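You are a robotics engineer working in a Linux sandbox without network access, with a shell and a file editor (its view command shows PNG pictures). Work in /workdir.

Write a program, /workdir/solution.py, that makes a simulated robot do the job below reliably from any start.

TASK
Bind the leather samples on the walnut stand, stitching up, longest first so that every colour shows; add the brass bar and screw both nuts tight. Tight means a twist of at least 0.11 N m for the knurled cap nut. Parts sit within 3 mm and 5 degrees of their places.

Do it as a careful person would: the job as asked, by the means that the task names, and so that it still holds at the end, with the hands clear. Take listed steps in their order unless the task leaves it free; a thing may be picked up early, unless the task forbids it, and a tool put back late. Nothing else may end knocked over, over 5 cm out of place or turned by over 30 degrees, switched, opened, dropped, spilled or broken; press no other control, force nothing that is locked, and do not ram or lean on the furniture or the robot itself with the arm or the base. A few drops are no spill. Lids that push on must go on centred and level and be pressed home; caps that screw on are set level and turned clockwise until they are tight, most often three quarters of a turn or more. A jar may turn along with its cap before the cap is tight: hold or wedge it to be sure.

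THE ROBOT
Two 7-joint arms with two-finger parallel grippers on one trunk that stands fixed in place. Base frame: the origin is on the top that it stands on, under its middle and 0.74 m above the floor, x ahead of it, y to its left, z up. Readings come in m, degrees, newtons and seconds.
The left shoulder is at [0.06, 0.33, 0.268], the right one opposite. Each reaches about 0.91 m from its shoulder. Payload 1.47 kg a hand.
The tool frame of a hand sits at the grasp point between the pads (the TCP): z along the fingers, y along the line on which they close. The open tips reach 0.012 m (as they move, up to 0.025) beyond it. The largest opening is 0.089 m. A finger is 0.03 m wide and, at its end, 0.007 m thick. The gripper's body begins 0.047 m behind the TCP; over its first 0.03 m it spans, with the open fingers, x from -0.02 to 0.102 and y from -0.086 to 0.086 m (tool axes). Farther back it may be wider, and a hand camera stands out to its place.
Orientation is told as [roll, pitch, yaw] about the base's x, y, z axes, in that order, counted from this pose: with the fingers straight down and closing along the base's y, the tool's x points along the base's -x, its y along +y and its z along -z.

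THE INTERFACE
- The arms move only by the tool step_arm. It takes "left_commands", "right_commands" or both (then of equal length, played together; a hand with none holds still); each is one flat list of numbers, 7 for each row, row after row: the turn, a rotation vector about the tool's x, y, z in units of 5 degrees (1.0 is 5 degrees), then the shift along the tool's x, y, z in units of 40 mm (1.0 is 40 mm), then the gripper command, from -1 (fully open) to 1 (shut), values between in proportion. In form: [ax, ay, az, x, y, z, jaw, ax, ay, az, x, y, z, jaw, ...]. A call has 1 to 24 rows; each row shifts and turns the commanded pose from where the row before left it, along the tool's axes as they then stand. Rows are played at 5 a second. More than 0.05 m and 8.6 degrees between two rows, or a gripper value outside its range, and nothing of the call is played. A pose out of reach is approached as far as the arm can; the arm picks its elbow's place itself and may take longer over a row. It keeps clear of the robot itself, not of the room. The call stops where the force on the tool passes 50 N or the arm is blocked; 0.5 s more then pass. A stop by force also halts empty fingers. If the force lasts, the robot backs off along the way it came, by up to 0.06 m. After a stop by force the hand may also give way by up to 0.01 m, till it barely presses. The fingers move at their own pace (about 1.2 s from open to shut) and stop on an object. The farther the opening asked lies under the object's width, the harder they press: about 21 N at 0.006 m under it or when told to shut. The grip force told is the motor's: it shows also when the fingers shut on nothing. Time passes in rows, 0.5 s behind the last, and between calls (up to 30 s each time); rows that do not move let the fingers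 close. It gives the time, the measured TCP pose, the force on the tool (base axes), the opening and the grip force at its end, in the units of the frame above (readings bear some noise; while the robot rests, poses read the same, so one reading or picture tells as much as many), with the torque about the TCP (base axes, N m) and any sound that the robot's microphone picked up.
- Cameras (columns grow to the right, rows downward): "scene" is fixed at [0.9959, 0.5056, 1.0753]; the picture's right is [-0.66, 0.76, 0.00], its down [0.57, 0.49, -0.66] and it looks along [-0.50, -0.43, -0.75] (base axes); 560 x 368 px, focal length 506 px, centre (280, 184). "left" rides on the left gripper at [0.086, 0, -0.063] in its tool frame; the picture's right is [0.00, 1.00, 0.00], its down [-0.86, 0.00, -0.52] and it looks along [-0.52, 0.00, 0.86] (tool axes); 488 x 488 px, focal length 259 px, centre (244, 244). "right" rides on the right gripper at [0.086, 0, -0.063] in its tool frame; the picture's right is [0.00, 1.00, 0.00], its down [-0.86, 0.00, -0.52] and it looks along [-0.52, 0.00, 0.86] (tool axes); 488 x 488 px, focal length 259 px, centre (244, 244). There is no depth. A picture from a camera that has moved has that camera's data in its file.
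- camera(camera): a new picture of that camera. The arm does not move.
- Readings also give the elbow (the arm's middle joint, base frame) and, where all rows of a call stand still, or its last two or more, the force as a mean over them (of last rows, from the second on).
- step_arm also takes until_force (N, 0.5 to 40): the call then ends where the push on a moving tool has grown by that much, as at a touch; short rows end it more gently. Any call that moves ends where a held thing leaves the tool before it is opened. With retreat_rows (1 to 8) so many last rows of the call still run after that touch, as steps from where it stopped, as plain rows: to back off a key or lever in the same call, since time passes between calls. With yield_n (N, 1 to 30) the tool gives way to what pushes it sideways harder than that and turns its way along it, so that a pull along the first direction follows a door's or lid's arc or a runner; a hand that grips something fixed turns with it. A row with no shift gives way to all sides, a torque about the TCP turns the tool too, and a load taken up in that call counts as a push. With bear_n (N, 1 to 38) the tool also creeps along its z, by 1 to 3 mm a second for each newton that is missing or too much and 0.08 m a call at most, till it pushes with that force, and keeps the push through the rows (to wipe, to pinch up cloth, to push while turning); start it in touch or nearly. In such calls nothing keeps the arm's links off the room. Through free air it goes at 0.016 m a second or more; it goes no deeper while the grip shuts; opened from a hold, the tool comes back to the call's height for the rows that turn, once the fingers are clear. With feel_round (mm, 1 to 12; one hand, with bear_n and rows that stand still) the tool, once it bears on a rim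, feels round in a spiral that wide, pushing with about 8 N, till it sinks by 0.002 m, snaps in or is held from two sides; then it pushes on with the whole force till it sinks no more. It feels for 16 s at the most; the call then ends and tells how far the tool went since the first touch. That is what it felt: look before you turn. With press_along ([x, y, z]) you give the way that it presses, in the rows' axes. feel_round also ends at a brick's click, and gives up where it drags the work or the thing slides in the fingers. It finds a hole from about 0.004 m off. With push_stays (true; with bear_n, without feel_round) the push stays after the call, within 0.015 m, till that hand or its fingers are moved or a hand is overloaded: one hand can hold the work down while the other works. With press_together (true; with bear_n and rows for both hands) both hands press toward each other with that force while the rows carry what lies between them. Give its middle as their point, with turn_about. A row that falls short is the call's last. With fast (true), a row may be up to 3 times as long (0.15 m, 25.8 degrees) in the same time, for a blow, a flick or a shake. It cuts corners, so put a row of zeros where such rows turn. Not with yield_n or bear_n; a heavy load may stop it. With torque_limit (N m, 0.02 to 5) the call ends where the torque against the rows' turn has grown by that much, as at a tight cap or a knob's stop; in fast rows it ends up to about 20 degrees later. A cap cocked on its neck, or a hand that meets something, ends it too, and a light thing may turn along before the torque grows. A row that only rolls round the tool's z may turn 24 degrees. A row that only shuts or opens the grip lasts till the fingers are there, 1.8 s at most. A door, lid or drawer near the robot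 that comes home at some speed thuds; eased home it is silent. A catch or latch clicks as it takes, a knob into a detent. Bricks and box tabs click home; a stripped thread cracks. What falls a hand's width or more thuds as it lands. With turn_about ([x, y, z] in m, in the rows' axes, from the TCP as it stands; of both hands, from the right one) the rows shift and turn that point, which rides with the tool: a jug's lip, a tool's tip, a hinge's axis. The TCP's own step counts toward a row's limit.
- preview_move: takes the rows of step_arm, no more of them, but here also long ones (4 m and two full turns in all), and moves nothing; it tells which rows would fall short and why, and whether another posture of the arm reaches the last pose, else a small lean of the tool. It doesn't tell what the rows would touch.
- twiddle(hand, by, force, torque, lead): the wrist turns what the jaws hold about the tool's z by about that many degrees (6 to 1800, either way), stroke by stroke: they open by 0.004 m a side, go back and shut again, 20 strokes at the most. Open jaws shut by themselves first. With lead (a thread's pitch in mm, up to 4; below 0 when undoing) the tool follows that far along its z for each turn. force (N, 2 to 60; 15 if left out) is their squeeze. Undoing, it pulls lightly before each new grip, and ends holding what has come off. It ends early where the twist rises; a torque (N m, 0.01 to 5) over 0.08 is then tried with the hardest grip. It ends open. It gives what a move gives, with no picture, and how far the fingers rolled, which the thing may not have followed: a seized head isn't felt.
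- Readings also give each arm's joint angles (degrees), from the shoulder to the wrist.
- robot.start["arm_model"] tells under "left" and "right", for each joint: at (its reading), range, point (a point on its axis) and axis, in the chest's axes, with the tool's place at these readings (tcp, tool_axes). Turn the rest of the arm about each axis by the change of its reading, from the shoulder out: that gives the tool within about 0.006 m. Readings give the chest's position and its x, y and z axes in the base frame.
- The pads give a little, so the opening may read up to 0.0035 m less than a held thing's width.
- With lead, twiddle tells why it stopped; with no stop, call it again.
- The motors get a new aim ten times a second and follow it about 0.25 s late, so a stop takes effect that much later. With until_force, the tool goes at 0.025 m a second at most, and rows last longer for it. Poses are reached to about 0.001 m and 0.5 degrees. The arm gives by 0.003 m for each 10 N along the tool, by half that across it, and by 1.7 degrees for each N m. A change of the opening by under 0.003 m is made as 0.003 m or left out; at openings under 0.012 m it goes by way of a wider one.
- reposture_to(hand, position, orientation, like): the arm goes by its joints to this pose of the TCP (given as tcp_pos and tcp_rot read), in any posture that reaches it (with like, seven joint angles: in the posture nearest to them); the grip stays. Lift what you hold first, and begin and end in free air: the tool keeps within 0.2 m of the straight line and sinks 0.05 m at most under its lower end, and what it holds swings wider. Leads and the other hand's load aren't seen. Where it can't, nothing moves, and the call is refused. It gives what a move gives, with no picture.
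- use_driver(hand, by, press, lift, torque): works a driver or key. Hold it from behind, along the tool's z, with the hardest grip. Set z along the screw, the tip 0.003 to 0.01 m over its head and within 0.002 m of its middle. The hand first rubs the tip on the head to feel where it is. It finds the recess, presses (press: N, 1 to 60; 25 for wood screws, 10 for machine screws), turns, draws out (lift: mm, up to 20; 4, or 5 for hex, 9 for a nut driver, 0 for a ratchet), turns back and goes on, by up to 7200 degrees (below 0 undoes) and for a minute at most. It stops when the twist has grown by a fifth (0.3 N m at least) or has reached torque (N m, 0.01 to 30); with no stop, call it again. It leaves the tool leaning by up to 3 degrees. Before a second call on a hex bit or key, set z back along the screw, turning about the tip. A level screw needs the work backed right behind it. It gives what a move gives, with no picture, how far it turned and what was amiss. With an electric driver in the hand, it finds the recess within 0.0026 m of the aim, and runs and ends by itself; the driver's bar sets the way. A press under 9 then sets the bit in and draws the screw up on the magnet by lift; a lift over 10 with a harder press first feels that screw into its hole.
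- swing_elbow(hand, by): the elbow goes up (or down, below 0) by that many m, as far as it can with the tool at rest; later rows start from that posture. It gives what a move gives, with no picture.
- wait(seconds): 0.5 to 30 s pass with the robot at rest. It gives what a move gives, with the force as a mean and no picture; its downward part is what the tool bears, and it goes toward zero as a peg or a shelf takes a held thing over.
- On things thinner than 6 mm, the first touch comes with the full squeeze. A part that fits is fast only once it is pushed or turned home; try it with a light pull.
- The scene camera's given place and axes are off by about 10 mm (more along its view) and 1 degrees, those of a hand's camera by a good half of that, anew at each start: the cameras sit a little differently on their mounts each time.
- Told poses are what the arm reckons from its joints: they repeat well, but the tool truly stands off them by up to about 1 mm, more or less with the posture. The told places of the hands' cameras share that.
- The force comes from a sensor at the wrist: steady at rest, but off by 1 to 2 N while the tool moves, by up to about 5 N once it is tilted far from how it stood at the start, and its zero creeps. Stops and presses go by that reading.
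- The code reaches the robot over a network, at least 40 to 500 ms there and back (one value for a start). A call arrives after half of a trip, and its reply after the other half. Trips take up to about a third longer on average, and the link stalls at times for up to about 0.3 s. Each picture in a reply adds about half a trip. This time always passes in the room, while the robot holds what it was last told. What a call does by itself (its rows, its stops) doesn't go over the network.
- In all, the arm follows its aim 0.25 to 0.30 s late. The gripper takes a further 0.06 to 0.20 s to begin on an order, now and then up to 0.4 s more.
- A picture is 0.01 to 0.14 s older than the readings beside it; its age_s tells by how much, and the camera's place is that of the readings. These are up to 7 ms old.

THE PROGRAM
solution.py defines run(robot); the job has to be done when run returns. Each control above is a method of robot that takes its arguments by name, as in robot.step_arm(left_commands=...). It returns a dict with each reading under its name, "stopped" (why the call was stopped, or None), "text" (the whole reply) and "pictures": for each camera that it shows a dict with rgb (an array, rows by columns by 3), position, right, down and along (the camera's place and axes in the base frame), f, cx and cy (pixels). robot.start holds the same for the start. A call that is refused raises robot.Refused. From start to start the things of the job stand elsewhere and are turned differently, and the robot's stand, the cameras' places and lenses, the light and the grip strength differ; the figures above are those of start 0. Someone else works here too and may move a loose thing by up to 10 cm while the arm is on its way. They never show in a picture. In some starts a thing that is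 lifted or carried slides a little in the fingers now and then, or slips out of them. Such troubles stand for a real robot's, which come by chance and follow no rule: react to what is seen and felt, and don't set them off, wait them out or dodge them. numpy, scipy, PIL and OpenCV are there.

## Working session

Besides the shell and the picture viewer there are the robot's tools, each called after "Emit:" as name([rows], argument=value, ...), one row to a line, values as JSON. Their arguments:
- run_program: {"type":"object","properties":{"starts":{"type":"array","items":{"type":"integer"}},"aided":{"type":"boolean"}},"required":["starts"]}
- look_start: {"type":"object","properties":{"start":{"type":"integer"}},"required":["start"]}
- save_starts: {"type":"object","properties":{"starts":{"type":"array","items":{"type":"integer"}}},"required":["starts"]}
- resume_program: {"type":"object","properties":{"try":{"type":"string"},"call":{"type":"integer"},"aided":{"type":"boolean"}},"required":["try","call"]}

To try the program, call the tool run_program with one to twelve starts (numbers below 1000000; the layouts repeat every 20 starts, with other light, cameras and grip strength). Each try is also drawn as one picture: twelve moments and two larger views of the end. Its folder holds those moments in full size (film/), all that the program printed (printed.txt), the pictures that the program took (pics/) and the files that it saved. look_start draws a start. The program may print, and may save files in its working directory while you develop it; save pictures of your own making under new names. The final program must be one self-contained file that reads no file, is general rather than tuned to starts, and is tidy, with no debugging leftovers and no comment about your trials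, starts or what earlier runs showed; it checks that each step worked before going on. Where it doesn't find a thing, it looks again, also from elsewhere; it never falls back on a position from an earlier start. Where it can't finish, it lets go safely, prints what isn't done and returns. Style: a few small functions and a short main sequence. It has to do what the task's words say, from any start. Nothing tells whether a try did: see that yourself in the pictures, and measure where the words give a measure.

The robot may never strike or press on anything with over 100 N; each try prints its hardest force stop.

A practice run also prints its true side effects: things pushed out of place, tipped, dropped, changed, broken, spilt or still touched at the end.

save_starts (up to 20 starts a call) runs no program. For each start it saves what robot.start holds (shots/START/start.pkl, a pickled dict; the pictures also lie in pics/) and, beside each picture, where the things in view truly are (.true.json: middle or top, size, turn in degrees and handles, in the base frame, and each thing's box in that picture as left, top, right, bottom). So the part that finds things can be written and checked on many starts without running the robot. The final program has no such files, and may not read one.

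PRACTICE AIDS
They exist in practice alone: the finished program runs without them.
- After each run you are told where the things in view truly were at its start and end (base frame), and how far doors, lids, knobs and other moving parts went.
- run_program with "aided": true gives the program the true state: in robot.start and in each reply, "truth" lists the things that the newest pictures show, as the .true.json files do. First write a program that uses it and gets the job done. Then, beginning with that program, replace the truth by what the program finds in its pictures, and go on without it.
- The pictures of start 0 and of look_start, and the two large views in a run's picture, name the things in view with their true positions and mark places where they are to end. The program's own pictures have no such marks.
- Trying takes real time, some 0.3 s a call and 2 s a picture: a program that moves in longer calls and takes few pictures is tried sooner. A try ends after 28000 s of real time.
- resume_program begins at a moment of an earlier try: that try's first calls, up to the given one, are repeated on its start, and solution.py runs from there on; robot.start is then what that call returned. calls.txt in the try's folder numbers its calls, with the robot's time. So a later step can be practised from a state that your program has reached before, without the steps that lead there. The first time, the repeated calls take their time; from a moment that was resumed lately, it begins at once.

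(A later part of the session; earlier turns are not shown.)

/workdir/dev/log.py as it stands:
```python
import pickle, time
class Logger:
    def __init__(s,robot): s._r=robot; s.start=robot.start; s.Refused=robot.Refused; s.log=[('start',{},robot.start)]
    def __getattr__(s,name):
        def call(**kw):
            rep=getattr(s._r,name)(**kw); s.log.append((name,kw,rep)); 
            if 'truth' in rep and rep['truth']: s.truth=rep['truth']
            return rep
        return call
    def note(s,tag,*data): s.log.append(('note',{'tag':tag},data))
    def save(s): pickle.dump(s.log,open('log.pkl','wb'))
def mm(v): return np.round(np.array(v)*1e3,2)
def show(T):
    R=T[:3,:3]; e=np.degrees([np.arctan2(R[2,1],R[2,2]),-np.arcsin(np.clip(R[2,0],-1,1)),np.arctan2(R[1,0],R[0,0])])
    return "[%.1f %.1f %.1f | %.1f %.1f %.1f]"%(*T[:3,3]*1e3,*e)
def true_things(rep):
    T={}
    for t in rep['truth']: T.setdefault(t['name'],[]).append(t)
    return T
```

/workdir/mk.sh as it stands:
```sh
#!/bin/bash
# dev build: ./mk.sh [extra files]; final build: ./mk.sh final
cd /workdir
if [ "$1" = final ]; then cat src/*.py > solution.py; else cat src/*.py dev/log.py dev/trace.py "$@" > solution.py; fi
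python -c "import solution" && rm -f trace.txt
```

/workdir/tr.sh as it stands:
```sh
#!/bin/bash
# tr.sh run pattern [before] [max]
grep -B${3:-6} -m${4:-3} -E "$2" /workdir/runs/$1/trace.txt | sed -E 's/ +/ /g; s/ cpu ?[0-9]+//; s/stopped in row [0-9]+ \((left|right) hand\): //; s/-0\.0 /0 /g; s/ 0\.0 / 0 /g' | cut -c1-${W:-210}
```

```bash
cd /workdir; for s in 3 58; do W=200 ./tr.sh 034_start$s 'pick_up|preview|>>>|put_down|choose' 0 30 | grep -v '^--' | tail -9; done
```

```text
[ 100.0 #73] choose 6 -> right 0.00 [221.6 245.4 36.6 | 180.0 0 -179.8] [233.7 55.6 38.9 | 180.0 0 178.1]
[ 135.4 #81] pick_up -> True sample 1
[ 151.4 #94] choose 2 -> right 0.00 [386.7 50.6 114.9 | 180.0 0 178.1]
[ 100.3 #72] choose 6 -> right 0.00 [222.3 251.3 36.6 | -180.0 0 178.8] [233.6 48.7 38.9 | 180.0 0 -176.0]
[ 138.2 #80] pick_up -> True sample 1
[ 156.3 #93] choose 2 -> right 0.00 [386.2 59.8 115.1 | 180.0 0 -175.9]
```

```bash
cd /workdir; ./mk.sh
```

```text
(no output)
```

Emit:
run_program(starts=[47,58,42,46,3,19,11,17], aided=true)

```text
start 47: the program ran to its end; ended at 2073 s after 1238 calls; force stops 0; side effects: none; picture: runs/035_start47/film.png
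truly, at the start (base frame, m): walnut sample stand middle [0.232, 0.069, 0.044], turned 90.0 degrees; black leather sample middle [0.228, 0.245, 0.019], turned 90.0 degrees; red leather sample middle [0.182, -0.034, 0.019], turned 91.0 degrees; blue leather sample middle [0.18, -0.198, 0.019], turned 91.0 degrees; brown leather sample middle [0.212, 0.163, 0.019], turned 90.0 degrees; green leather sample middle [0.167, -0.117, 0.019], turned 91.0 degrees; orange leather sample middle [0.332, -0.113, 0.019], turned 91.0 degrees; grey leather sample middle [0.375, 0.163, 0.019], turned 90.0 degrees; yellow leather sample middle [0.343, -0.195, 0.019], turned 91.0 degrees; pink leather sample middle [0.343, -0.031, 0.019], turned 91.0 degrees; cream leather sample middle [0.388, 0.245, 0.019], turned 90.0 degrees; brass binding bar middle [0.072, 0.149, 0.004], turned -122.0 degrees; knurled cap nut middle [0.269, 0.296, 0.015], turned 75.0 degrees; knurled cap nut middle [0.183, 0.37, 0.011], turned 99.0 degrees; short divider middle [0.391, -0.328, 0.025], turned -180.0 degrees; short divider middle [0.391, -0.37, 0.025], turned -180.0 degrees
truly, at the end (base frame, m): walnut sample stand middle [0.224, 0.063, 0.044], turned 91.0 degrees; black leather sample middle [0.221, 0.064, 0.022], turned 91.0 degrees; red leather sample middle [0.215, 0.063, 0.026], turned 91.0 degrees; blue leather sample middle [0.211, 0.063, 0.031], turned 91.0 degrees; brown leather sample middle [0.204, 0.063, 0.036], turned 91.0 degrees; green leather sample middle [0.199, 0.062, 0.041], turned 91.0 degrees; orange leather sample middle [0.194, 0.063, 0.046], turned 91.0 degrees; grey leather sample middle [0.189, 0.062, 0.051], turned 91.0 degrees; yellow leather sample middle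 [0.183, 0.063, 0.056], turned 91.0 degrees; pink leather sample middle [0.178, 0.063, 0.061], turned 91.0 degrees; cream leather sample middle [0.171, 0.062, 0.066], turned 91.0 degrees; brass binding bar middle [0.159, 0.062, 0.073], turned -88.0 degrees; knurled cap nut middle [0.159, 0.044, 0.084], turned -43.0 degrees; knurled cap nut middle [0.178, 0.372, 0.009], turned -178.0 degrees; long divider middle [0.416, -0.62, 0.025], turned 90.0 degrees; letter n type middle [0.287, 0.577, 0.02], turned 90.0 degrees
Trouble: the bar does not show on the stack.
Trouble: the second nut is out of reach.
Trouble: the fingers did not close on the second nut.
Trouble: the second nut is out of reach.
Trouble: the second nut is out of reach.
Trouble: the second nut is out of reach.
Trouble: the second nut is out of reach.
Trouble: the second nut is out of reach.
Trouble: the second nut is out of reach.
Trouble: the second nut is out of reach.
Trouble: the second nut is out of reach.
Not done: the second nut

start 58: the program ran to its end; ended at 1376 s after 826 calls; force stops 0; side effects: none; picture: runs/035_start58/film.png
truly, at the start (base frame, m): walnut sample stand middle [0.244, 0.05, 0.044], turned 94.0 degrees; black leather sample middle [0.231, 0.25, 0.019], turned 89.0 degrees; red leather sample middle [0.245, -0.063, 0.019], turned 90.0 degrees; blue leather sample middle [0.24, -0.227, 0.019], turned 90.0 degrees; brown leather sample middle [0.212, 0.168, 0.019], turned 89.0 degrees; green leather sample middle [0.229, -0.145, 0.019], turned 90.0 degrees; orange leather sample middle [0.393, -0.145, 0.019], turned 90.0 degrees; grey leather sample middle [0.376, 0.165, 0.019], turned 89.0 degrees; yellow leather sample middle [0.402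, -0.227, 0.019], turned 90.0 degrees; pink leather sample middle [0.407, -0.063, 0.019], turned 90.0 degrees; cream leather sample middle [0.391, 0.246, 0.019], turned 89.0 degrees; brass binding bar middle [0.263, 0.352, 0.012], turned -160.0 degrees; knurled cap nut middle [0.164, 0.316, 0.015], turned -135.0 degrees; knurled cap nut middle [0.1, 0.239, 0.007], turned -146.0 degrees; short divider middle [0.391, -0.328, 0.025], turned -180.0 degrees; short divider middle [0.391, -0.37, 0.025], turned -180.0 degrees
truly, at the end (base frame, m): walnut sample stand middle [0.241, 0.05, 0.044], turned 94.0 degrees; black leather sample middle [0.238, 0.049, 0.022], turned 94.0 degrees; red leather sample middle [0.233, 0.05, 0.026], turned 94.0 degrees; blue leather sample middle [0.228, 0.049, 0.031], turned 94.0 degrees; brown leather sample middle [0.222, 0.048, 0.036], turned 94.0 degrees; green leather sample middle [0.217, 0.048, 0.041], turned 94.0 degrees; orange leather sample middle [0.211, 0.048, 0.046], turned 93.0 degrees; grey leather sample middle [0.205, 0.047, 0.051], turned 93.0 degrees; yellow leather sample middle [0.201, 0.047, 0.056], turned 94.0 degrees; pink leather sample middle [0.195, 0.047, 0.061], turned 94.0 degrees; cream leather sample middle [0.19, 0.047, 0.066], turned 93.0 degrees; brass binding bar middle [0.177, 0.046, 0.073], turned 93.0 degrees; knurled cap nut middle [0.178, 0.028, 0.084], turned 110.0 degrees; knurled cap nut middle [0.175, 0.064, 0.084], turned -84.0 degrees; long divider middle [0.416, -0.62, 0.025], turned 90.0 degrees; long divider stand middle [0.416, -0.62, 0.009], turned 90.0 degrees
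The samples are bound and both nuts are tight.

start 42: the program ran to its end; ended at 1216 s after 764 calls; force stops 0; side effects: none; picture: runs/035_start42/film.png
truly, at the start (base frame, m): walnut sample stand middle [0.27, 0.052, 0.044], turned 97.0 degrees; black leather sample middle [0.23, 0.246, 0.019], turned 90.0 degrees; red leather sample middle [0.22, -0.06, 0.019], turned 90.0 degrees; blue leather sample middle [0.215, -0.224, 0.019], turned 90.0 degrees; brown leather sample middle [0.214, 0.164, 0.019], turned 90.0 degrees; green leather sample middle [0.204, -0.142, 0.019], turned 90.0 degrees; orange leather sample middle [0.368, -0.142, 0.019], turned 90.0 degrees; grey leather sample middle [0.377, 0.164, 0.019], turned 90.0 degrees; yellow leather sample middle [0.377, -0.224, 0.019], turned 90.0 degrees; pink leather sample middle [0.382, -0.06, 0.019], turned 90.0 degrees; cream leather sample middle [0.391, 0.246, 0.019], turned 90.0 degrees; brass binding bar middle [0.212, 0.352, 0.012], turned -141.0 degrees; knurled cap nut middle [0.488, 0.169, 0.007], turned 18.0 degrees; knurled cap nut middle [0.415, 0.066, 0.007], turned 80.0 degrees; short divider middle [0.391, -0.328, 0.025], turned -180.0 degrees; short divider middle [0.391, -0.37, 0.025], turned -180.0 degrees
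truly, at the end (base frame, m): walnut sample stand middle [0.269, 0.053, 0.044], turned 96.0 degrees; black leather sample middle [0.265, 0.052, 0.022], turned 97.0 degrees; red leather sample middle [0.261, 0.052, 0.026], turned 97.0 degrees; blue leather sample middle [0.255, 0.052, 0.031], turned 97.0 degrees; brown leather sample middle [0.25, 0.051, 0.036], turned 97.0 degrees; green leather sample middle [0.244, 0.049, 0.041], turned 96.0 degrees; orange leather sample middle [0.238, 0.05, 0.046], turned 96.0 degrees; grey leather sample middle [0.234, 0.049, 0.051], turned 96.0 degrees; yellow leather sample middle [0.227, 0.047, 0.056], turned 96.0 degrees; pink leather sample middle [0.222, 0.047, 0.061], turned 96.0 degrees; cream leather sample middle [0.217, 0.047, 0.066], turned 96.0 degrees; brass binding bar middle [0.205, 0.046, 0.073], turned 95.0 degrees; knurled cap nut middle [0.206, 0.028, 0.084], turned -6.0 degrees; knurled cap nut middle [0.202, 0.063, 0.084], turned 23.0 degrees; long divider middle [0.416, -0.62, 0.025], turned 90.0 degrees; long divider stand middle [0.416, -0.62, 0.009], turned 90.0 degrees
Trouble: there is no place to put the bar down.
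Trouble: there is no place to put the bar down.
The samples are bound and both nuts are tight.

start 46: the program ran to its end; ended at 1625 s after 923 calls; force stops 0; side effects: none; picture: runs/035_start46/film.png
truly, at the start (base frame, m): walnut sample stand middle [0.23, 0.065, 0.044], turned 90.0 degrees; black leather sample middle [0.228, 0.245, 0.019], turned 90.0 degrees; red leather sample middle [0.242, -0.072, 0.019], turned 90.0 degrees; blue leather sample middle [0.237, -0.236, 0.019], turned 90.0 degrees; brown leather sample middle [0.211, 0.163, 0.019], turned 90.0 degrees; green leather sample middle [0.226, -0.154, 0.019], turned 90.0 degrees; orange leather sample middle [0.39, -0.154, 0.019], turned 90.0 degrees; grey leather sample middle [0.375, 0.163, 0.019], turned 90.0 degrees; yellow leather sample middle [0.399, -0.236, 0.019], turned 90.0 degrees; pink leather sample middle [0.404, -0.072, 0.019], turned 90.0 degrees; cream leather sample middle [0.388, 0.245, 0.019], turned 90.0 degrees; brass binding bar middle [0.467, 0.295, 0.004], turned 93.0 degrees; knurled cap nut middle [0.292, 0.371, 0.009], turned -5.0 degrees; knurled cap nut middle [0.249, 0.303, 0.015], turned 179.0 degrees; sample board middle [0.296, 0.245, 0.008], turned 90.0 degrees; short divider middle [0.391, -0.328, 0.025], turned -180.0 degrees
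truly, at the end (base frame, m): walnut sample stand middle [0.229, 0.065, 0.044], turned 90.0 degrees; black leather sample middle [0.226, 0.065, 0.022], turned 89.0 degrees; red leather sample middle [0.222, 0.065, 0.026], turned 90.0 degrees; blue leather sample middle [0.215, 0.065, 0.031], turned 90.0 degrees; brown leather sample middle [0.209, 0.066, 0.036], turned 89.0 degrees; green leather sample middle [0.205, 0.065, 0.041], turned 89.0 degrees; orange leather sample middle [0.198, 0.065, 0.046], turned 89.0 degrees; grey leather sample middle [0.194, 0.066, 0.051], turned 90.0 degrees; yellow leather sample middle [0.188, 0.065, 0.056], turned 89.0 degrees; pink leather sample middle [0.182, 0.065, 0.061], turned 89.0 degrees; cream leather sample middle [0.177, 0.065, 0.066], turned 89.0 degrees; brass binding bar middle [0.164, 0.065, 0.073], turned 89.0 degrees; knurled cap nut middle [0.164, 0.048, 0.084], turned 139.0 degrees; knurled cap nut middle [0.164, 0.084, 0.084], turned -82.0 degrees; long divider middle [0.416, -0.62, 0.025], turned 90.0 degrees; letter n type middle [0.287, 0.577, 0.02], turned 90.0 degrees
Trouble: the bar slipped out of the fingers.
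Trouble: the second nut is not to be seen.
The samples are bound and both nuts are tight.

start 3: the program ran to its end; ended at 1247 s after 767 calls; force stops 0; side effects: none; picture: runs/035_start3/film.png
truly, at the start (base frame, m): walnut sample stand middle [0.244, 0.055, 0.044], turned 88.0 degrees; black leather sample middle [0.228, 0.245, 0.019], turned 90.0 degrees; red leather sample middle [0.214, -0.062, 0.019], turned 84.0 degrees; blue leather sample middle [0.193, -0.225, 0.019], turned 84.0 degrees; brown leather sample middle [0.211, 0.163, 0.019], turned 90.0 degrees; green leather sample middle [0.19, -0.142, 0.019], turned 84.0 degrees; orange leather sample middle [0.353, -0.158, 0.019], turned 84.0 degrees; grey leather sample middle [0.375, 0.163, 0.019], turned 90.0 degrees; yellow leather sample middle [0.354, -0.24, 0.019], turned 84.0 degrees; pink leather sample middle [0.375, -0.077, 0.019], turned 84.0 degrees; cream leather sample middle [0.388, 0.245, 0.019], turned 90.0 degrees; brass binding bar middle [0.315, 0.321, 0.012], turned 127.0 degrees; knurled cap nut middle [0.461, 0.348, 0.007], turned -21.0 degrees; knurled cap nut middle [0.095, 0.175, 0.007], turned 69.0 degrees; short divider middle [0.391, -0.328, 0.025], turned -180.0 degrees; short divider middle [0.391, -0.37, 0.025], turned -180.0 degrees
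truly, at the end (base frame, m): walnut sample stand middle [0.243, 0.055, 0.044], turned 88.0 degrees; black leather sample middle [0.24, 0.055, 0.022], turned 88.0 degrees; red leather sample middle [0.234, 0.056, 0.026], turned 88.0 degrees; blue leather sample middle [0.229, 0.056, 0.031], turned 88.0 degrees; brown leather sample middle [0.223, 0.056, 0.036], turned 88.0 degrees; green leather sample middle [0.218, 0.055, 0.041], turned 88.0 degrees; orange leather sample middle [0.213, 0.056, 0.046], turned 88.0 degrees; grey leather sample middle [0.207, 0.056, 0.051], turned 88.0 degrees; yellow leather sample middle [0.201, 0.057, 0.056], turned 88.0 degrees; pink leather sample middle [0.196, 0.057, 0.061], turned 88.0 degrees; cream leather sample middle [0.191, 0.057, 0.066], turned 88.0 degrees; brass binding bar middle [0.178, 0.057, 0.073], turned -92.0 degrees; knurled cap nut middle [0.177, 0.039, 0.084], turned 154.0 degrees; knurled cap nut middle [0.179, 0.075, 0.084], turned -62.0 degrees; long divider middle [0.416, -0.62, 0.025], turned 90.0 degrees; letter n type middle [0.287, 0.577, 0.02], turned 90.0 degrees
The samples are bound and both nuts are tight.

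start 19: the program ran to its end; ended at 1524 s after 953 calls; force stops 0; side effects: none; picture: runs/035_start19/film.png
truly, at the start (base frame, m): walnut sample stand middle [0.305, 0.055, 0.044], turned 86.0 degrees; black leather sample middle [0.228, 0.245, 0.019], turned 90.0 degrees; red leather sample middle [0.219, -0.072, 0.019], turned 95.0 degrees; blue leather sample middle [0.229, -0.236, 0.019], turned 95.0 degrees; brown leather sample middle [0.211, 0.163, 0.019], turned 90.0 degrees; green leather sample middle [0.21, -0.155, 0.019], turned 95.0 degrees; orange leather sample middle [0.374, -0.14, 0.019], turned 95.0 degrees; grey leather sample middle [0.375, 0.163, 0.019], turned 90.0 degrees; yellow leather sample middle [0.39, -0.221, 0.019], turned 95.0 degrees; pink leather sample middle [0.38, -0.058, 0.019], turned 95.0 degrees; cream leather sample middle [0.388, 0.245, 0.019], turned 90.0 degrees; brass binding bar middle [0.456, 0.331, 0.011], turned -179.0 degrees; knurled cap nut middle [0.054, 0.087, 0.007], turned -67.0 degrees; knurled cap nut middle [0.461, 0.253, 0.011], turned -104.0 degrees; short divider middle [0.391, -0.328, 0.025], turned -180.0 degrees; short divider middle [0.391, -0.37, 0.025], turned -180.0 degrees
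truly, at the end (base frame, m): walnut sample stand middle [0.304, 0.055, 0.044], turned 86.0 degrees; black leather sample middle [0.302, 0.055, 0.022], turned 86.0 degrees; red leather sample middle [0.295, 0.055, 0.026], turned 86.0 degrees; blue leather sample middle [0.291, 0.057, 0.031], turned 86.0 degrees; brown leather sample middle [0.285, 0.057, 0.036], turned 86.0 degrees; green leather sample middle [0.279, 0.056, 0.041], turned 86.0 degrees; orange leather sample middle [0.273, 0.057, 0.046], turned 86.0 degrees; grey leather sample middle [0.268, 0.057, 0.051], turned 86.0 degrees; yellow leather sample middle [0.263, 0.059, 0.056], turned 86.0 degrees; pink leather sample middle [0.258, 0.059, 0.061], turned 86.0 degrees; cream leather sample middle [0.252, 0.059, 0.066], turned 86.0 degrees; brass binding bar middle [0.239, 0.061, 0.073], turned 86.0 degrees; knurled cap nut middle [0.24, 0.078, 0.084], turned 176.0 degrees; knurled cap nut middle [0.238, 0.042, 0.084], turned 34.0 degrees; long divider middle [0.416, -0.62, 0.025], turned 90.0 degrees; letter n type middle [0.287, 0.577, 0.02], turned 90.0 degrees
Trouble: the first nut slipped out of the fingers.
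Trouble: the second nut slipped out of the fingers.
The samples are bound and both nuts are tight.

start 11: the program ran to its end; ended at 1421 s after 879 calls; force stops 0; side effects: none; picture: runs/035_start11/film.png
truly, at the start (base frame, m): walnut sample stand middle [0.231, 0.046, 0.044], turned 87.0 degrees; black leather sample middle [0.228, 0.245, 0.019], turned 90.0 degrees; red leather sample middle [0.229, -0.074, 0.019], turned 94.0 degrees; blue leather sample middle [0.236, -0.238, 0.019], turned 94.0 degrees; brown leather sample middle [0.211, 0.163, 0.019], turned 90.0 degrees; green leather sample middle [0.219, -0.157, 0.019], turned 94.0 degrees; orange leather sample middle [0.383, -0.145, 0.019], turned 94.0 degrees; grey leather sample middle [0.375, 0.163, 0.019], turned 90.0 degrees; yellow leather sample middle [0.398, -0.226, 0.019], turned 94.0 degrees; pink leather sample middle [0.39, -0.062, 0.019], turned 94.0 degrees; cream leather sample middle [0.388, 0.245, 0.019], turned 90.0 degrees; brass binding bar middle [0.177, 0.347, 0.012], turned -178.0 degrees; knurled cap nut middle [0.019, 0.188, 0.007], turned 101.0 degrees; knurled cap nut middle [0.419, 0.324, 0.015], turned 160.0 degrees; short divider middle [0.391, -0.328, 0.025], turned -180.0 degrees; short divider middle [0.391, -0.37, 0.025], turned -180.0 degrees
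truly, at the end (base frame, m): walnut sample stand middle [0.228, 0.047, 0.044], turned 86.0 degrees; black leather sample middle [0.225, 0.047, 0.022], turned 86.0 degrees; red leather sample middle [0.22, 0.047, 0.026], turned 86.0 degrees; blue leather sample middle [0.214, 0.048, 0.031], turned 86.0 degrees; brown leather sample middle [0.209, 0.049, 0.036], turned 86.0 degrees; green leather sample middle [0.203, 0.048, 0.041], turned 86.0 degrees; orange leather sample middle [0.198, 0.048, 0.046], turned 86.0 degrees; grey leather sample middle [0.192, 0.048, 0.051], turned 86.0 degrees; yellow leather sample middle [0.187, 0.05, 0.056], turned 86.0 degrees; pink leather sample middle [0.181, 0.049, 0.061], turned 86.0 degrees; cream leather sample middle [0.176, 0.049, 0.066], turned 86.0 degrees; brass binding bar middle [0.163, 0.051, 0.073], turned -93.0 degrees; knurled cap nut middle [0.165, 0.069, 0.084], turned 157.0 degrees; knurled cap nut middle [0.162, 0.033, 0.084], turned 44.0 degrees; long divider middle [0.416, -0.62, 0.025], turned 90.0 degrees; letter a type middle [0.287, 0.523, 0.02], turned 90.0 degrees
Trouble: there is no place to put the second nut down.
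The samples are bound and both nuts are tight.

start 17: the program ran to its end; ended at 1386 s after 734 calls; force stops 0; side effects: none; picture: runs/035_start17/film.png
truly, at the start (base frame, m): walnut sample stand middle [0.272, 0.057, 0.044], turned -93.0 degrees; black leather sample middle [0.231, 0.244, 0.019], turned 89.0 degrees; red leather sample middle [0.233, -0.066, 0.019], turned 87.0 degrees; blue leather sample middle [0.22, -0.229, 0.019], turned 87.0 degrees; brown leather sample middle [0.213, 0.162, 0.019], turned 89.0 degrees; green leather sample middle [0.213, -0.147, 0.019], turned 87.0 degrees; orange leather sample middle [0.377, -0.155, 0.019], turned 87.0 degrees; grey leather sample middle [0.377, 0.16, 0.019], turned 89.0 degrees; yellow leather sample middle [0.382, -0.237, 0.019], turned 87.0 degrees; pink leather sample middle [0.394, -0.073, 0.019], turned 87.0 degrees; cream leather sample middle [0.391, 0.242, 0.019], turned 89.0 degrees; brass binding bar middle [0.371, 0.375, 0.009], turned -151.0 degrees; knurled cap nut middle [0.215, 0.317, 0.015], turned -1.0 degrees; knurled cap nut middle [0.408, 0.009, 0.007], turned 6.0 degrees; short divider middle [0.391, -0.328, 0.025], turned -180.0 degrees; red dauber middle [0.281, -0.33, 0.058], turned 90.0 degrees
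truly, at the end (base frame, m): walnut sample stand middle [0.272, 0.057, 0.044], turned -93.0 degrees; black leather sample middle [0.276, 0.057, 0.022], turned -93.0 degrees; red leather sample middle [0.281, 0.056, 0.026], turned -93.0 degrees; blue leather sample middle [0.286, 0.057, 0.031], turned -93.0 degrees; brown leather sample middle [0.292, 0.057, 0.036], turned -93.0 degrees; green leather sample middle [0.297, 0.055, 0.041], turned -93.0 degrees; orange leather sample middle [0.303, 0.055, 0.046], turned -93.0 degrees; grey leather sample middle [0.308, 0.054, 0.051], turned -93.0 degrees; yellow leather sample middle [0.314, 0.054, 0.056], turned -93.0 degrees; pink leather sample middle [0.319, 0.054, 0.061], turned -93.0 degrees; cream leather sample middle [0.324, 0.054, 0.066], turned -93.0 degrees; brass binding bar middle [0.337, 0.053, 0.073], turned 87.0 degrees; knurled cap nut middle [0.336, 0.035, 0.084], turned -129.0 degrees; knurled cap nut middle [0.338, 0.071, 0.084], turned -148.0 degrees; long divider middle [0.416, -0.62, 0.025], turned 90.0 degrees; letter n type middle [0.287, 0.577, 0.02], turned 90.0 degrees
The samples are bound and both nuts are tight.
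```

```bash
cd /workdir; W=175 ./tr.sh 035_start47 'second nut is out of reach|did not close' 14 3 | grep -v -E 'picture|look_round|spot|survey|stand|stroke|stopped'; echo ==42; W=175 ./tr.sh 035_start42 'no place' 12 2 | grep -v -E 'picture|look_round|spot|survey|stand|stroke|refit'; echo ==11;  W=175 ./tr.sh 035_start11 'no place' 8 1 | grep -v -E 'picture|look_round|spot|survey|stand|stroke|refit'
```

```text
[1103.1 #691] choose 49 -> right 2.13 [268.6 362.1 40.9 | 180.0 -40.0 120.0]
[1109.8 #696] fit_nut -> ([183.0 372.2 15.6 | 180.0 30.0 90.0], 0.426)
[1109.8 #696] locate -> None the second nut @[183.0 372.2 15.6 | 180.0 30.0 90.0]
[1109.8 #696] choose 0 -> right NONE
[1109.8 #696] park .
[1126.6 #702] preview row 17: the arm would meet the robot's body; short by 0.007 m and 0 degrees; no clear posture reaches the la [175.5 372.8 64.1 | 180.0 -45.0 -90.0]
[1126.6 #703] preview row 17: the arm would meet the robot's body; short by 0.047 m and 0 degrees; no clear posture reaches the la [175.7 381.6 53.9 | 180.0 -60.0 -90.0]
[1126.6 #704] preview row 17: the arm would meet the robot's body; short by 0.005 m and 0 degrees; no clear posture reaches the la [175.7 378.8 57.7 | 180.0 -45.0 -90.0]
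[1126.6 #704] choose 3 -> left NONE
[1126.6 #704] drag . the second nut @[183.0 372.2 15.6 | 180.0 30.0 90.0]
[1126.6 #704] choose 146 -> left NONE
[1126.6 #704] >>> Trouble: the second nut is out of reach.
--
[1197.1 #745] park .
[1203.6 #749] choose 31 -> right 2.20 [261.4 375.3 57.2 | 180.0 -20.0 120.0]
[1217.9 #755] fit_nut -> ([181.0 369.0 4.5 | 0 15.0 50.0], 0.418)
[1217.9 #755] locate -> None the second nut @[181.0 369.0 4.5 | 0 15.0 50.0]
[1217.9 #755] choose 0 -> right NONE
[1217.9 #755] park .
[1235.2 #761] choose 27 -> left 5.57 [182.4 372.3 32.0 | 175.6 29.4 33.3]
[1244.9 #767] fit_nut -> ([183.3 367.2 5.8 | 0 30.0 100.0], 0.460)
[1244.9 #767] fit_nut -> ([181.7 368.9 4.5 | 0 15.0 50.0], 0.309)
[1252.2 #770] >>> Trouble: the fingers did not close on the second nut.
--
[1305.5 #808] fasten . the second nut
[1305.5 #809] choose 79 -> left 2.13 [258.1 341.0 40.9 | 180.0 -40.0 -150.0]
[1317.5 #816] choose 29 -> left 3.21 [65.0 445.7 119.8 | 180.0 -40.0 -90.0]
[1329.0 #821] fit_nut -> ([177.2 376.4 9.9 | 0 90.0 -80.0], 0.462)
[1329.0 #821] locate -> None the second nut @[177.2 376.4 9.9 | 0 90.0 -80.0]
[1329.0 #821] choose 0 -> left NONE
[1329.0 #822] preview row 21: the arm would meet the robot's body; short by 0.012 m and 0 degrees; no clear posture reaches the la [168.4 382.0 54.2 | 180.0 -60.0 -80.0]
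[1329.0 #822] choose 1 -> left NONE
[1329.0 #822] drag . the second nut @[177.2 376.4 9.9 | 0 90.0 -80.0]
[1329.0 #822] choose 219 -> left NONE
[1329.0 #822] >>> Trouble: the second nut is out of reach.
==42
[ 536.8 #380] fit_bar -> best ([213.2 352.5 16.7 | 0 0 128.9], 0.625)
[ 536.8 #380] locate -> None the bar @[213.2 352.5 16.0 | 0 0 128.9]
[ 536.8 #380] choose 6 -> left NONE
[ 536.8 #381] choose 51 -> left 1.64 [213.7 351.9 32.8 | 180.0 -30.0 128.9]
[ 542.4 #384] use swing_elbow {'by': 0.1} -> None None [250.2 354.5 63.3 | 180.0 -30.1 129.1] 66.8
[ 550.5 #392] pick_up -> True the bar
[ 550.5 #392] put_down .
[ 550.5 #392] choose 552 -> left NONE
[ 550.5 #392] >>> Trouble: there is no place to put the bar down.
[ 550.5 #392] let_go .
[ 555.8 #394] put_down .
[ 555.8 #394] choose 552 -> left NONE
[ 555.8 #394] >>> Trouble: there is no place to put the bar down.
==11
[1059.3 #671] use swing_elbow {'by': 0.1} -> None None [42.8 152.7 64.5 | 179.9 -29.8 135.0] 29.4
[1062.3 #674] use swing_elbow {'by': 0.1} -> None None [25.0 178.4 64.1 | -179.7 -30.1 134.8] 29.4
[1065.1 #678] fit_nut -> ([19.4 188.0 1.8 | 0 0 0.0], 0.468)
[1065.1 #678] fit_nut -> ([19.6 188.0 0.5 | 0 0 0.0], 0.435)
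[1071.3 #682] pick_up -> True the second nut
[1071.3 #682] put_down .
[1071.3 #682] choose 1023 -> left NONE
[1071.3 #682] >>> Trouble: there is no place to put the second nut down.
```

```bash
cd /workdir; ls; wc -l src/*.py; cat mk.sh; ls runs 2>/dev/null | tail -20
```

```text
dev
m.png
m2.png
mk.sh
pics
runs
shots
solution.py
src
src_v1
src_v2
src_v3
start0
tab.py
tr.sh
  158 src/a_geom.py
   75 src/b_shapes.py
  115 src/c_view.py
  225 src/d_arm.py
  138 src/e_find.py
  106 src/f_brass.py
  132 src/g_parts.py
  208 src/h_bench.py
  373 src/i_job.py
 1530 total
#!/bin/bash
# dev build: ./mk.sh [extra files]; final build: ./mk.sh final
cd /workdir
if [ "$1" = final ]; then cat src/*.py > solution.py; else cat src/*.py dev/log.py dev/trace.py "$@" > solution.py; fi
python -c "import solution" && rm -f trace.txt
033_start19
033_start3
033_start41
033_start42
033_start44
033_start45
033_start46
033_start47
033_start5
033_start58
034_start3
034_start58
035_start11
035_start17
035_start19
035_start3
035_start42
035_start46
035_start47
035_start58
```

```bash
cd /workdir; cat src/i_job.py
```

```text
# ---------------------------------------------------------------- picking up and putting down

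def locate(bench, part):
    """Makes sure of where the part lies, if need be by a close look at each likely spot."""
    for spot in sorted(bench.spots, key=lambda spot: (spot.frame[2, 3] > 0.035, abs(2 * spot.half.max() - part.size) // 0.015)):
        if part.frame is None and not isinstance(part, Sample):
            found = part.sightings(bench.look_round(spot.frame[:3, 3], part.size), spot.frame[:3, 3])
            part.frame, _ = best(sighting for sighting in found if bench.sunk(part, sighting[0]) < 0.007)
            if part.frame is not None:
                bench.spots.remove(spot)
    if part.frame is None:
        raise Trouble(f"{part.name} is not to be seen")
    depth = bench.sunk(part, part.frame)
    if -0.004 < depth < 0.007 and tilt(part.frame) % 179 < 2:
        part.frame = shift(z=depth + 0.0005 * isinstance(part, Nut)) @ part.frame


def backed(tool):
    """The pose from which the fingers go down round a part."""
    return shift(*0.03 * unit((0, 0, 1) - tool[2, 1] * tool[:3, 1])) @ tool


def lift_needed(bench, part, hold):
    """How much higher the hand has to stay to close on the part without touching anything else."""
    tool, core = part.frame @ hold.pose, part.box(-0.6 * part.body.half * abs(hold.pose[:3, 1]))
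    gape = part.gape(hold.width)
    hand = [box for opening in {gape, max(gape - 0.03, hold.width), hold.width} for box in hand_boxes(tool, opening)]
    return max(0, headroom(hand, bench.things(part) + OUT_OF_BOUNDS + [core], 0.0008))


def grasps(bench, part, holds):
    """Those of the holds that the part's neighbours allow, with their full cost."""
    for hold in holds:
        tool = part.frame @ hold.pose
        if tilt(tool @ DOWN) < 62 and abs(tool[2, 1]) < 0.6:
            lift = lift_needed(bench, part, hold)
            pad = Box(tool, (-0.0135, 0.0135), (0, 0), (0, finger_reach(hold.width)))
            if headroom([pad], [part.box(-part.rounding)]) > lift + 0.0013:
                astray = headroom(hand_boxes(tool, hold.width), MARGINS) > 0
                yield hold._replace(cost=hold.cost + 300 * lift + tilt(tool @ DOWN) / 45 + 2 * astray)


def plans_to_bind(bench, part):
    """Grasps from which the part can go straight to its place; a nut is first squeezed crosswise to centre it."""
    found = [[hold] for hold in grasps(bench, part, [hold for hold in part.holds() if hold.pitch == 0 and part.suits(hold)])]
    if isinstance(part, Nut):
        found = [[first, hold] for (first,), (hold,) in itertools.product(found, found) if abs(first.pose[:3, 1] @ hold.pose[:3, 1]) < 0.1]
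    return [(holds[-1].cost, [part.frame @ hold.pose for hold in holds] + [part.seat(bench.stand, holds[-1].pose)], holds) for holds in found]


def plans_to_shift(bench, part):
    """Grasps from which the part can be put down elsewhere, the more nearly upright the better."""
    return [(hold.cost + max(0, hold.pitch - 60, -15 - hold.pitch) / 10, [part.frame @ hold.pose], [hold])
            for hold in grasps(bench, part, part.holds())]


def squeeze(bench, part, hold):
    """Goes down round the part and closes the fingers on it."""
    arm, tool = bench.arm, shift(z=min(lift_needed(bench, part, hold), 0.015)) @ part.frame @ hold.pose
    if arm.move(backed(tool)):
        arm.lower(tool, force=6, step=0.01)
    if distance(arm.tool, tool) > 0.003:
        raise Trouble(f"something is in the way of the fingers at {part.name}")
    if not arm.clasp(hold.width):
        raise Trouble(f"the fingers did not close on {part.name}")
    off_middle = (inv(arm.tool) @ part.box().frame)[1, 3]
    part.frame = shift(*-off_middle * arm.tool[:3, 1]) @ part.frame


def pick_up(bench, part, holds):
    """Takes the part, unless a last look shows that it lies otherwise than was thought."""
    arm, thought = bench.arm, part.frame
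    bench.travel(backed(part.frame @ holds[0].pose), part.gape(holds[0].width))
    if not part.follow(arm.look()):
        part.frame = None
        raise Trouble(f"{part.name} is not where it was")
    if distance(part.frame, thought) > 0.006 or np.linalg.norm(turn_between(part.frame, thought)) > 5:
        return False
    part.misses += 1
    for hold, following in zip(holds, holds[1:]):
        squeeze(bench, part, hold)
        arm.release()
        arm.back_off()
        bench.travel(backed(part.frame @ following.pose), part.gape(following.width))
    squeeze(bench, part, holds[-1])
    arm.load, arm.held, part.frame, part.misses = part, inv(arm.tool) @ part.frame, None, 0
    arm.back_off()
    return True


def crowding(bench, part, frame):
    """How closely things stand round the part at this frame, from 0 (nothing near) to 3 (no room)."""
    return sum(headroom([part.body.moved(frame, room * SIDEWAYS)], bench.things(part)) > 0.001 for room in (0.003, 0.015, 0.03))


def rests(bench, part):
    """The upright poses in which the part can lie on a free pedestal or, if it is of brass, on a board."""
    if isinstance(part, Sample):
        places = [box.frame @ shift(*box.half * (along, 0, 1)) @ turn(z=yaw)
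                  for box in bench.pedestals for along in (-0.3, 0.3) for yaw in (0, 180)]
    else:
        places = [board @ shift(x, y, BOARD_THICK) @ turn(z=yaw) for board in bench.boards
                  for x in (0.02, 0.06, 0.1) for y in (-0.04, 0.04, 0.07) for yaw in range(0, 360, 30)]
    for place in places:
        frame = place @ shift(z=part.body.half[2]) @ inv(part.body.frame)
        if (crowded := crowding(bench, part, frame)) < 3:
            yield crowded + 5 * distance(place, shift(0.33)), frame


def put_down(bench):
    """Lays what the hand holds on a free place, tipped no more than the hold demands."""
    arm, part, plans = bench.arm, bench.arm.load, []
    for (cost, rest), tip in itertools.product(rests(bench, part), range(-165, 181, 15)):
        frame = rest @ turn(*tip * arm.held[1, :3])
        if tilt(frame @ inv(arm.held) @ DOWN) < 62:
            upright, tipped = part.body.moved(rest).corners(), part.body.moved(frame).corners()
            foot = tipped[:, 2] < tipped[:, 2].min() + 0.001
            frame = shift(*(upright - tipped)[foot].mean(0)[:2], upright[:, 2].min() - tipped[:, 2].min()) @ frame
            tool = frame @ inv(arm.held)
            if bench.is_free(tool, arm.span, -0.001):
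                plans.append((cost + abs(tip) / 10 + tilt(tool @ DOWN) / 60, [tool], rest))
    plan = bench.choose(plans, arm.span)
    if not plan:
        raise Trouble(f"there is no place to put {part.name} down")
    bench.travel(shift(z=0.012) @ plan[1][0])
    arm.lower(shift(z=-0.006) @ plan[1][0])
    arm.release()
    if isinstance(part, Sample):
        part.frame = plan[2]
    else:
        bench.spots.insert(0, part.body.moved(plan[2], 0.005 * SIDEWAYS))


def awkwardness(bench, part, middle):
    """How hard the part would be to pick up if its middle came to lie over this point."""
    part = copy.copy(part)
    frame = shift(*middle[:2, 3]) @ turn(z=heading(middle)) @ inv(part.body.frame)
    part.frame = shift(z=headroom([part.body.moved(frame, (0.006 - part.body.half) * SIDEWAYS)], bench.things())) @ frame
    if headroom([part.box(-0.004 * SIDEWAYS)], bench.things()) > 0.002:
        return 5
    graspable = any(grasps(bench, part, (hold for hold in part.holds() if hold.pitch == 0)))
    walled = headroom([part.box(0.02 * SIDEWAYS)], bench.things()) > 0.01
    return 2 * (not graspable) + walled + crowding(bench, part, part.frame) / 3


def plans_to_drag(bench, part, frame):
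    """The straight ways along which the shut fingers can slide the part, on the level or up its slope."""
    def depth(way):
        return headroom([part.body.moved(way @ frame, -0.003 * SIDEWAYS)], bench.things() + OUT_OF_BOUNDS + MARGINS)

    middle, wedged = frame @ part.body.frame, max(0, depth(HERE))
    for bearing in heading(bench.stand) + np.arange(0, 360, 15):
        along, tools = turn(z=bearing)[:2, 0], part.touches(middle, bearing)
        for reach in np.arange(0, 0.25, 0.01):
            way = shift(*reach * along, np.clip(-reach * along @ middle[:2, 2] / (middle[2, 2] + 1e-9), 0, part.climb))
            tools = [tool for tool in tools if bench.is_free(way @ tool, 0, 0)]
            if not tools or depth(way) > wedged + 0.002 or (way @ middle)[0, 3] > 0.485:
                break
            if reach:
                cost = awkwardness(bench, part, way @ middle) + 4 * abs(reach - 0.02)
                yield from ((cost, [tool, shift(*reach * along) @ tool], None) for tool in tools)


def drag(bench, part):
    """Slides a part that the fingers cannot get round to where they can, and looks for it anew."""
    frame, part.frame, part.misses = part.frame, None, 0
    plan = bench.choose(list(plans_to_drag(bench, part, frame)), 0.001)
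    if not plan:
        raise Trouble(f"{part.name} is out of reach")
    arm, (start, end) = bench.arm, plan[1]
    bench.travel(shift(z=0.025) @ start, 0.001)
    arm.lower(shift(z=-part.climb / 2) @ start, step=0.005)
    arm.move(shift(*(end - start)[:3, 3]) @ arm.aim, step=0.005, **part.sliding)
    arm.back_off()
    bench.survey()


def fetch(bench, part):
    """Picks the part up; if it lies badly, it is first laid out better."""
    for _ in range(6):
        locate(bench, part)
        opening = part.gape(max(part.widths.values()))
        direct = bench.choose(plans_to_bind(bench, part), opening)
        plan = direct or bench.choose(plans_to_shift(bench, part), opening)
        if not plan or part.misses > 1:
            drag(bench, part)
        elif pick_up(bench, part, plan[2]):
            if direct:
                return
            put_down(bench)
    raise Trouble(f"{part.name} does not come to lie well")


# ---------------------------------------------------------------- binding

NUDGES = 0.001 * np.array([(0, 0), (0, 0), (1, 0), (-1, 0), (0.5, 1), (-0.5, -1), (-0.5, 1), (0.5, -1)])
NUT_GRIP = shift(z=0.0045 + finger_reach(Nut.size)) @ DOWN


def hover(bench):
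    """Holds the load just before the posts and measures the stand, and a plate in the fingers, in one picture."""
    arm, part = bench.arm, bench.arm.load
    seat = part.seat(bench.stand, inv(arm.held))
    bench.travel(shift(*-0.03 * seat[:2, 0], POST_TOP + 0.018 - part.place[2, 3]) @ seat)
    view = arm.look()
    if isinstance(part, Plate):
        arm.held = inv(view.tool) @ part.in_fingers(view, view.tool @ arm.held)
    bench.refit_stand(view)
    return part.seat(bench.stand, inv(arm.held))


def thread(bench, plate):
    """Lowers the held plate over the posts and lets go once it is down."""
    arm, over_posts = bench.arm, POST_TOP + plate.thick - plate.place[2, 3]
    for nudge in NUDGES:
        seat = shift(*nudge) @ hover(bench)
        arm.settle(shift(z=over_posts + 0.002) @ seat)
        if arm.lower(shift(z=over_posts - 0.006) @ seat) and arm.lower(shift(z=0.006) @ seat, force=6, step=0.01):
            arm.lower(shift(z=-0.003) @ seat)
        elif plate is bench.bar:
            arm.feel_round(3)
        arm.check_load()
        if (arm.tool - seat)[2, 3] < 0.008:
            return arm.release()
    raise Trouble(f"{plate.name} does not go over the posts")


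def shows_in_place(bench, plate):
    """Looks at the stand, a second time if need be, to see whether the plate lies on top of the stack."""
    for height in (0.115, 0.135):
        tools = [bench.stand @ shift(plate.end) @ turn(z=yaw) @ shift(0.07, 0, height) @ DOWN for yaw in (0, 180)]
        plan = bench.choose([(0, [tool]) for tool in tools], FULLY_OPEN)
        if plan and plate.is_on(bench.stand, bench.look_from(plan[1][0]), bench.posts()):
            return True
    return False


def bind(bench, plate):
    if not (plate.tried and shows_in_place(bench, plate)):
        fetch(bench, plate)
        plate.tried = True
        thread(bench, plate)
        if not shows_in_place(bench, plate):
            raise Trouble(f"{plate.name} does not show on the stack")
    plate.frame = None
    bench.bound.append(plate)


def touch_post(arm, above):
    """Lowers the held nut from this pose until it touches; tells at what height."""
    arm.settle(above)
    arm.lower(shift(z=-0.018) @ above)
    arm.check_load()
    return arm.tool[2, 3]


def start_nut(bench, nut):
    """Feels for the post's top beside the bore, then for the place where the nut sinks over it."""
    arm = bench.arm
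    for nudge in ((0, 0), (0.003, 0), (-0.003, 0), (0, 0.003)):
        seat = shift(*nudge) @ hover(bench)
        post = seat[2, 3] + POST_TOP - nut.place[2, 3]
        top = touch_post(arm, shift(*0.0035 * seat[:2, 1], post + 0.007 - seat[2, 3]) @ seat)
        arm.move(shift(z=0.003) @ arm.aim)
        top = max(top, touch_post(arm, shift(z=top + 0.003 - seat[2, 3]) @ seat))
        if top < post - 0.006:
            raise Trouble("the post is not where it seemed")
        if top - arm.tool[2, 3] < 0.003:
            arm.feel_round(4)
        arm.check_load()
        if 0.003 <= top - arm.tool[2, 3] < 0.007 and np.hypot(*(arm.tool - seat)[:2, 3]) < 0.009:
            nut.turned = 0
            return
        arm.move(shift(z=top + 0.008 - arm.aim[2, 3]) @ arm.aim, step=0.005)
    raise Trouble(f"{nut.name} does not go onto its post")


def finds_on_post(bench, nut):
    """Goes down round the post and tells whether the fingers close on the nut there."""
    plan = bench.choose([(0, [nut.seat(bench.stand, NUT_GRIP)])], nut.size + PLAY)
    if not plan:
        return False
    bench.travel(backed(plan[1][0]), nut.size + PLAY)
    bench.refit_stand(bench.arm.look())
    found = bench.arm.lower(nut.seat(bench.stand, NUT_GRIP), force=6, step=0.01) and bench.arm.clasp(nut.size)
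    bench.arm.release()
    return found


def stroke(arm, nut, goal):
    """Grips the nut and turns it toward the goal; tells whether the twist against that rose far enough."""
    idle, start = arm.twist, arm.tool
    if not arm.clasp(nut.size):
        raise Trouble(f"{nut.name} fell off its post")
    arm.move(goal, torque_limit=FIRM)
    nut.turned += turn_between(start, arm.tool)[2]
    return arm.has_hold() and ("torque" in (arm.stopped or "") or abs(arm.twist - idle) > TIGHT)


def tighten(bench, nut):
    """Runs the nut down stroke by stroke, until it has twice in a row resisted with more than the twist asked for."""
    arm, seat, firm = bench.arm, nut.seat(bench.stand, NUT_GRIP), 0
    middle = pose(seat[:3, :3], arm.tool[:3, 3]) @ turn(z=arm.sense * (arm.winding(seat) - 75))
    for _ in range(45):
        firm = firm + 1 if stroke(arm, nut, middle @ turn(z=STROKE / 2)) else 0
        arm.grip(nut.size + 0.009)
        arm.load = None
        if firm == 2:
            break
        if arm.elbow[0] < WALL + 0.1:
            arm.raise_elbow()
        middle = middle @ shift(z=min(THREAD_PITCH * STROKE / 360, (middle - seat)[2, 3]))
        arm.move(middle @ turn(z=-STROKE / 2))
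    else:
        raise Trouble(f"{nut.name} does not get tight")
    if nut.turned < 900:
        arm.use("twiddle", by=-nut.turned - 360, lead=-1000 * THREAD_PITCH)
        arm.load = nut
        raise Trouble(f"{nut.name} jams high on its post")


def fasten(bench, nut):
    if not (nut.tried and finds_on_post(bench, nut)):
        fetch(bench, nut)
        nut.tried = True
        start_nut(bench, nut)
    tighten(bench, nut)
    bench.bound.append(nut)


# ---------------------------------------------------------------- the job

def let_go(bench):
    """Puts down what the hand still holds and parks the arm."""
    arm = bench.arm
    arm.rest()
    if not (arm.load and arm.has_hold()):
        arm.load = None
        arm.grip(arm.opening + PLAY)
    arm.back_off()
    if arm.load:
        put_down(bench)
    bench.park()


def persist(bench, step, *arguments):
    """Does a step; after trouble it lets go, looks at everything afresh and tries again."""
    for attempt in range(10):
        bench.doubt = min(attempt / 2, 1.5)
        try:
            if attempt:
                let_go(bench)
            if attempt or not bench.boards:
                bench.survey()
            return step(bench, *arguments)
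        except Trouble as trouble:
            reason = trouble
            print(f"Trouble: {reason}.")
    raise reason


def run(robot):
    bench = Bench(robot)
    try:
        for arm in bench.arms[::-1]:
            arm.reposture()
        for part in bench.parts:
            persist(bench, fasten if isinstance(part, Nut) else bind, part)
        print("The samples are bound and both nuts are tight.")
    except Trouble:
        print("Not done:", ", ".join(part.name for part in bench.parts if part not in bench.bound))
    with contextlib.suppress(Trouble):
        let_go(bench)
```

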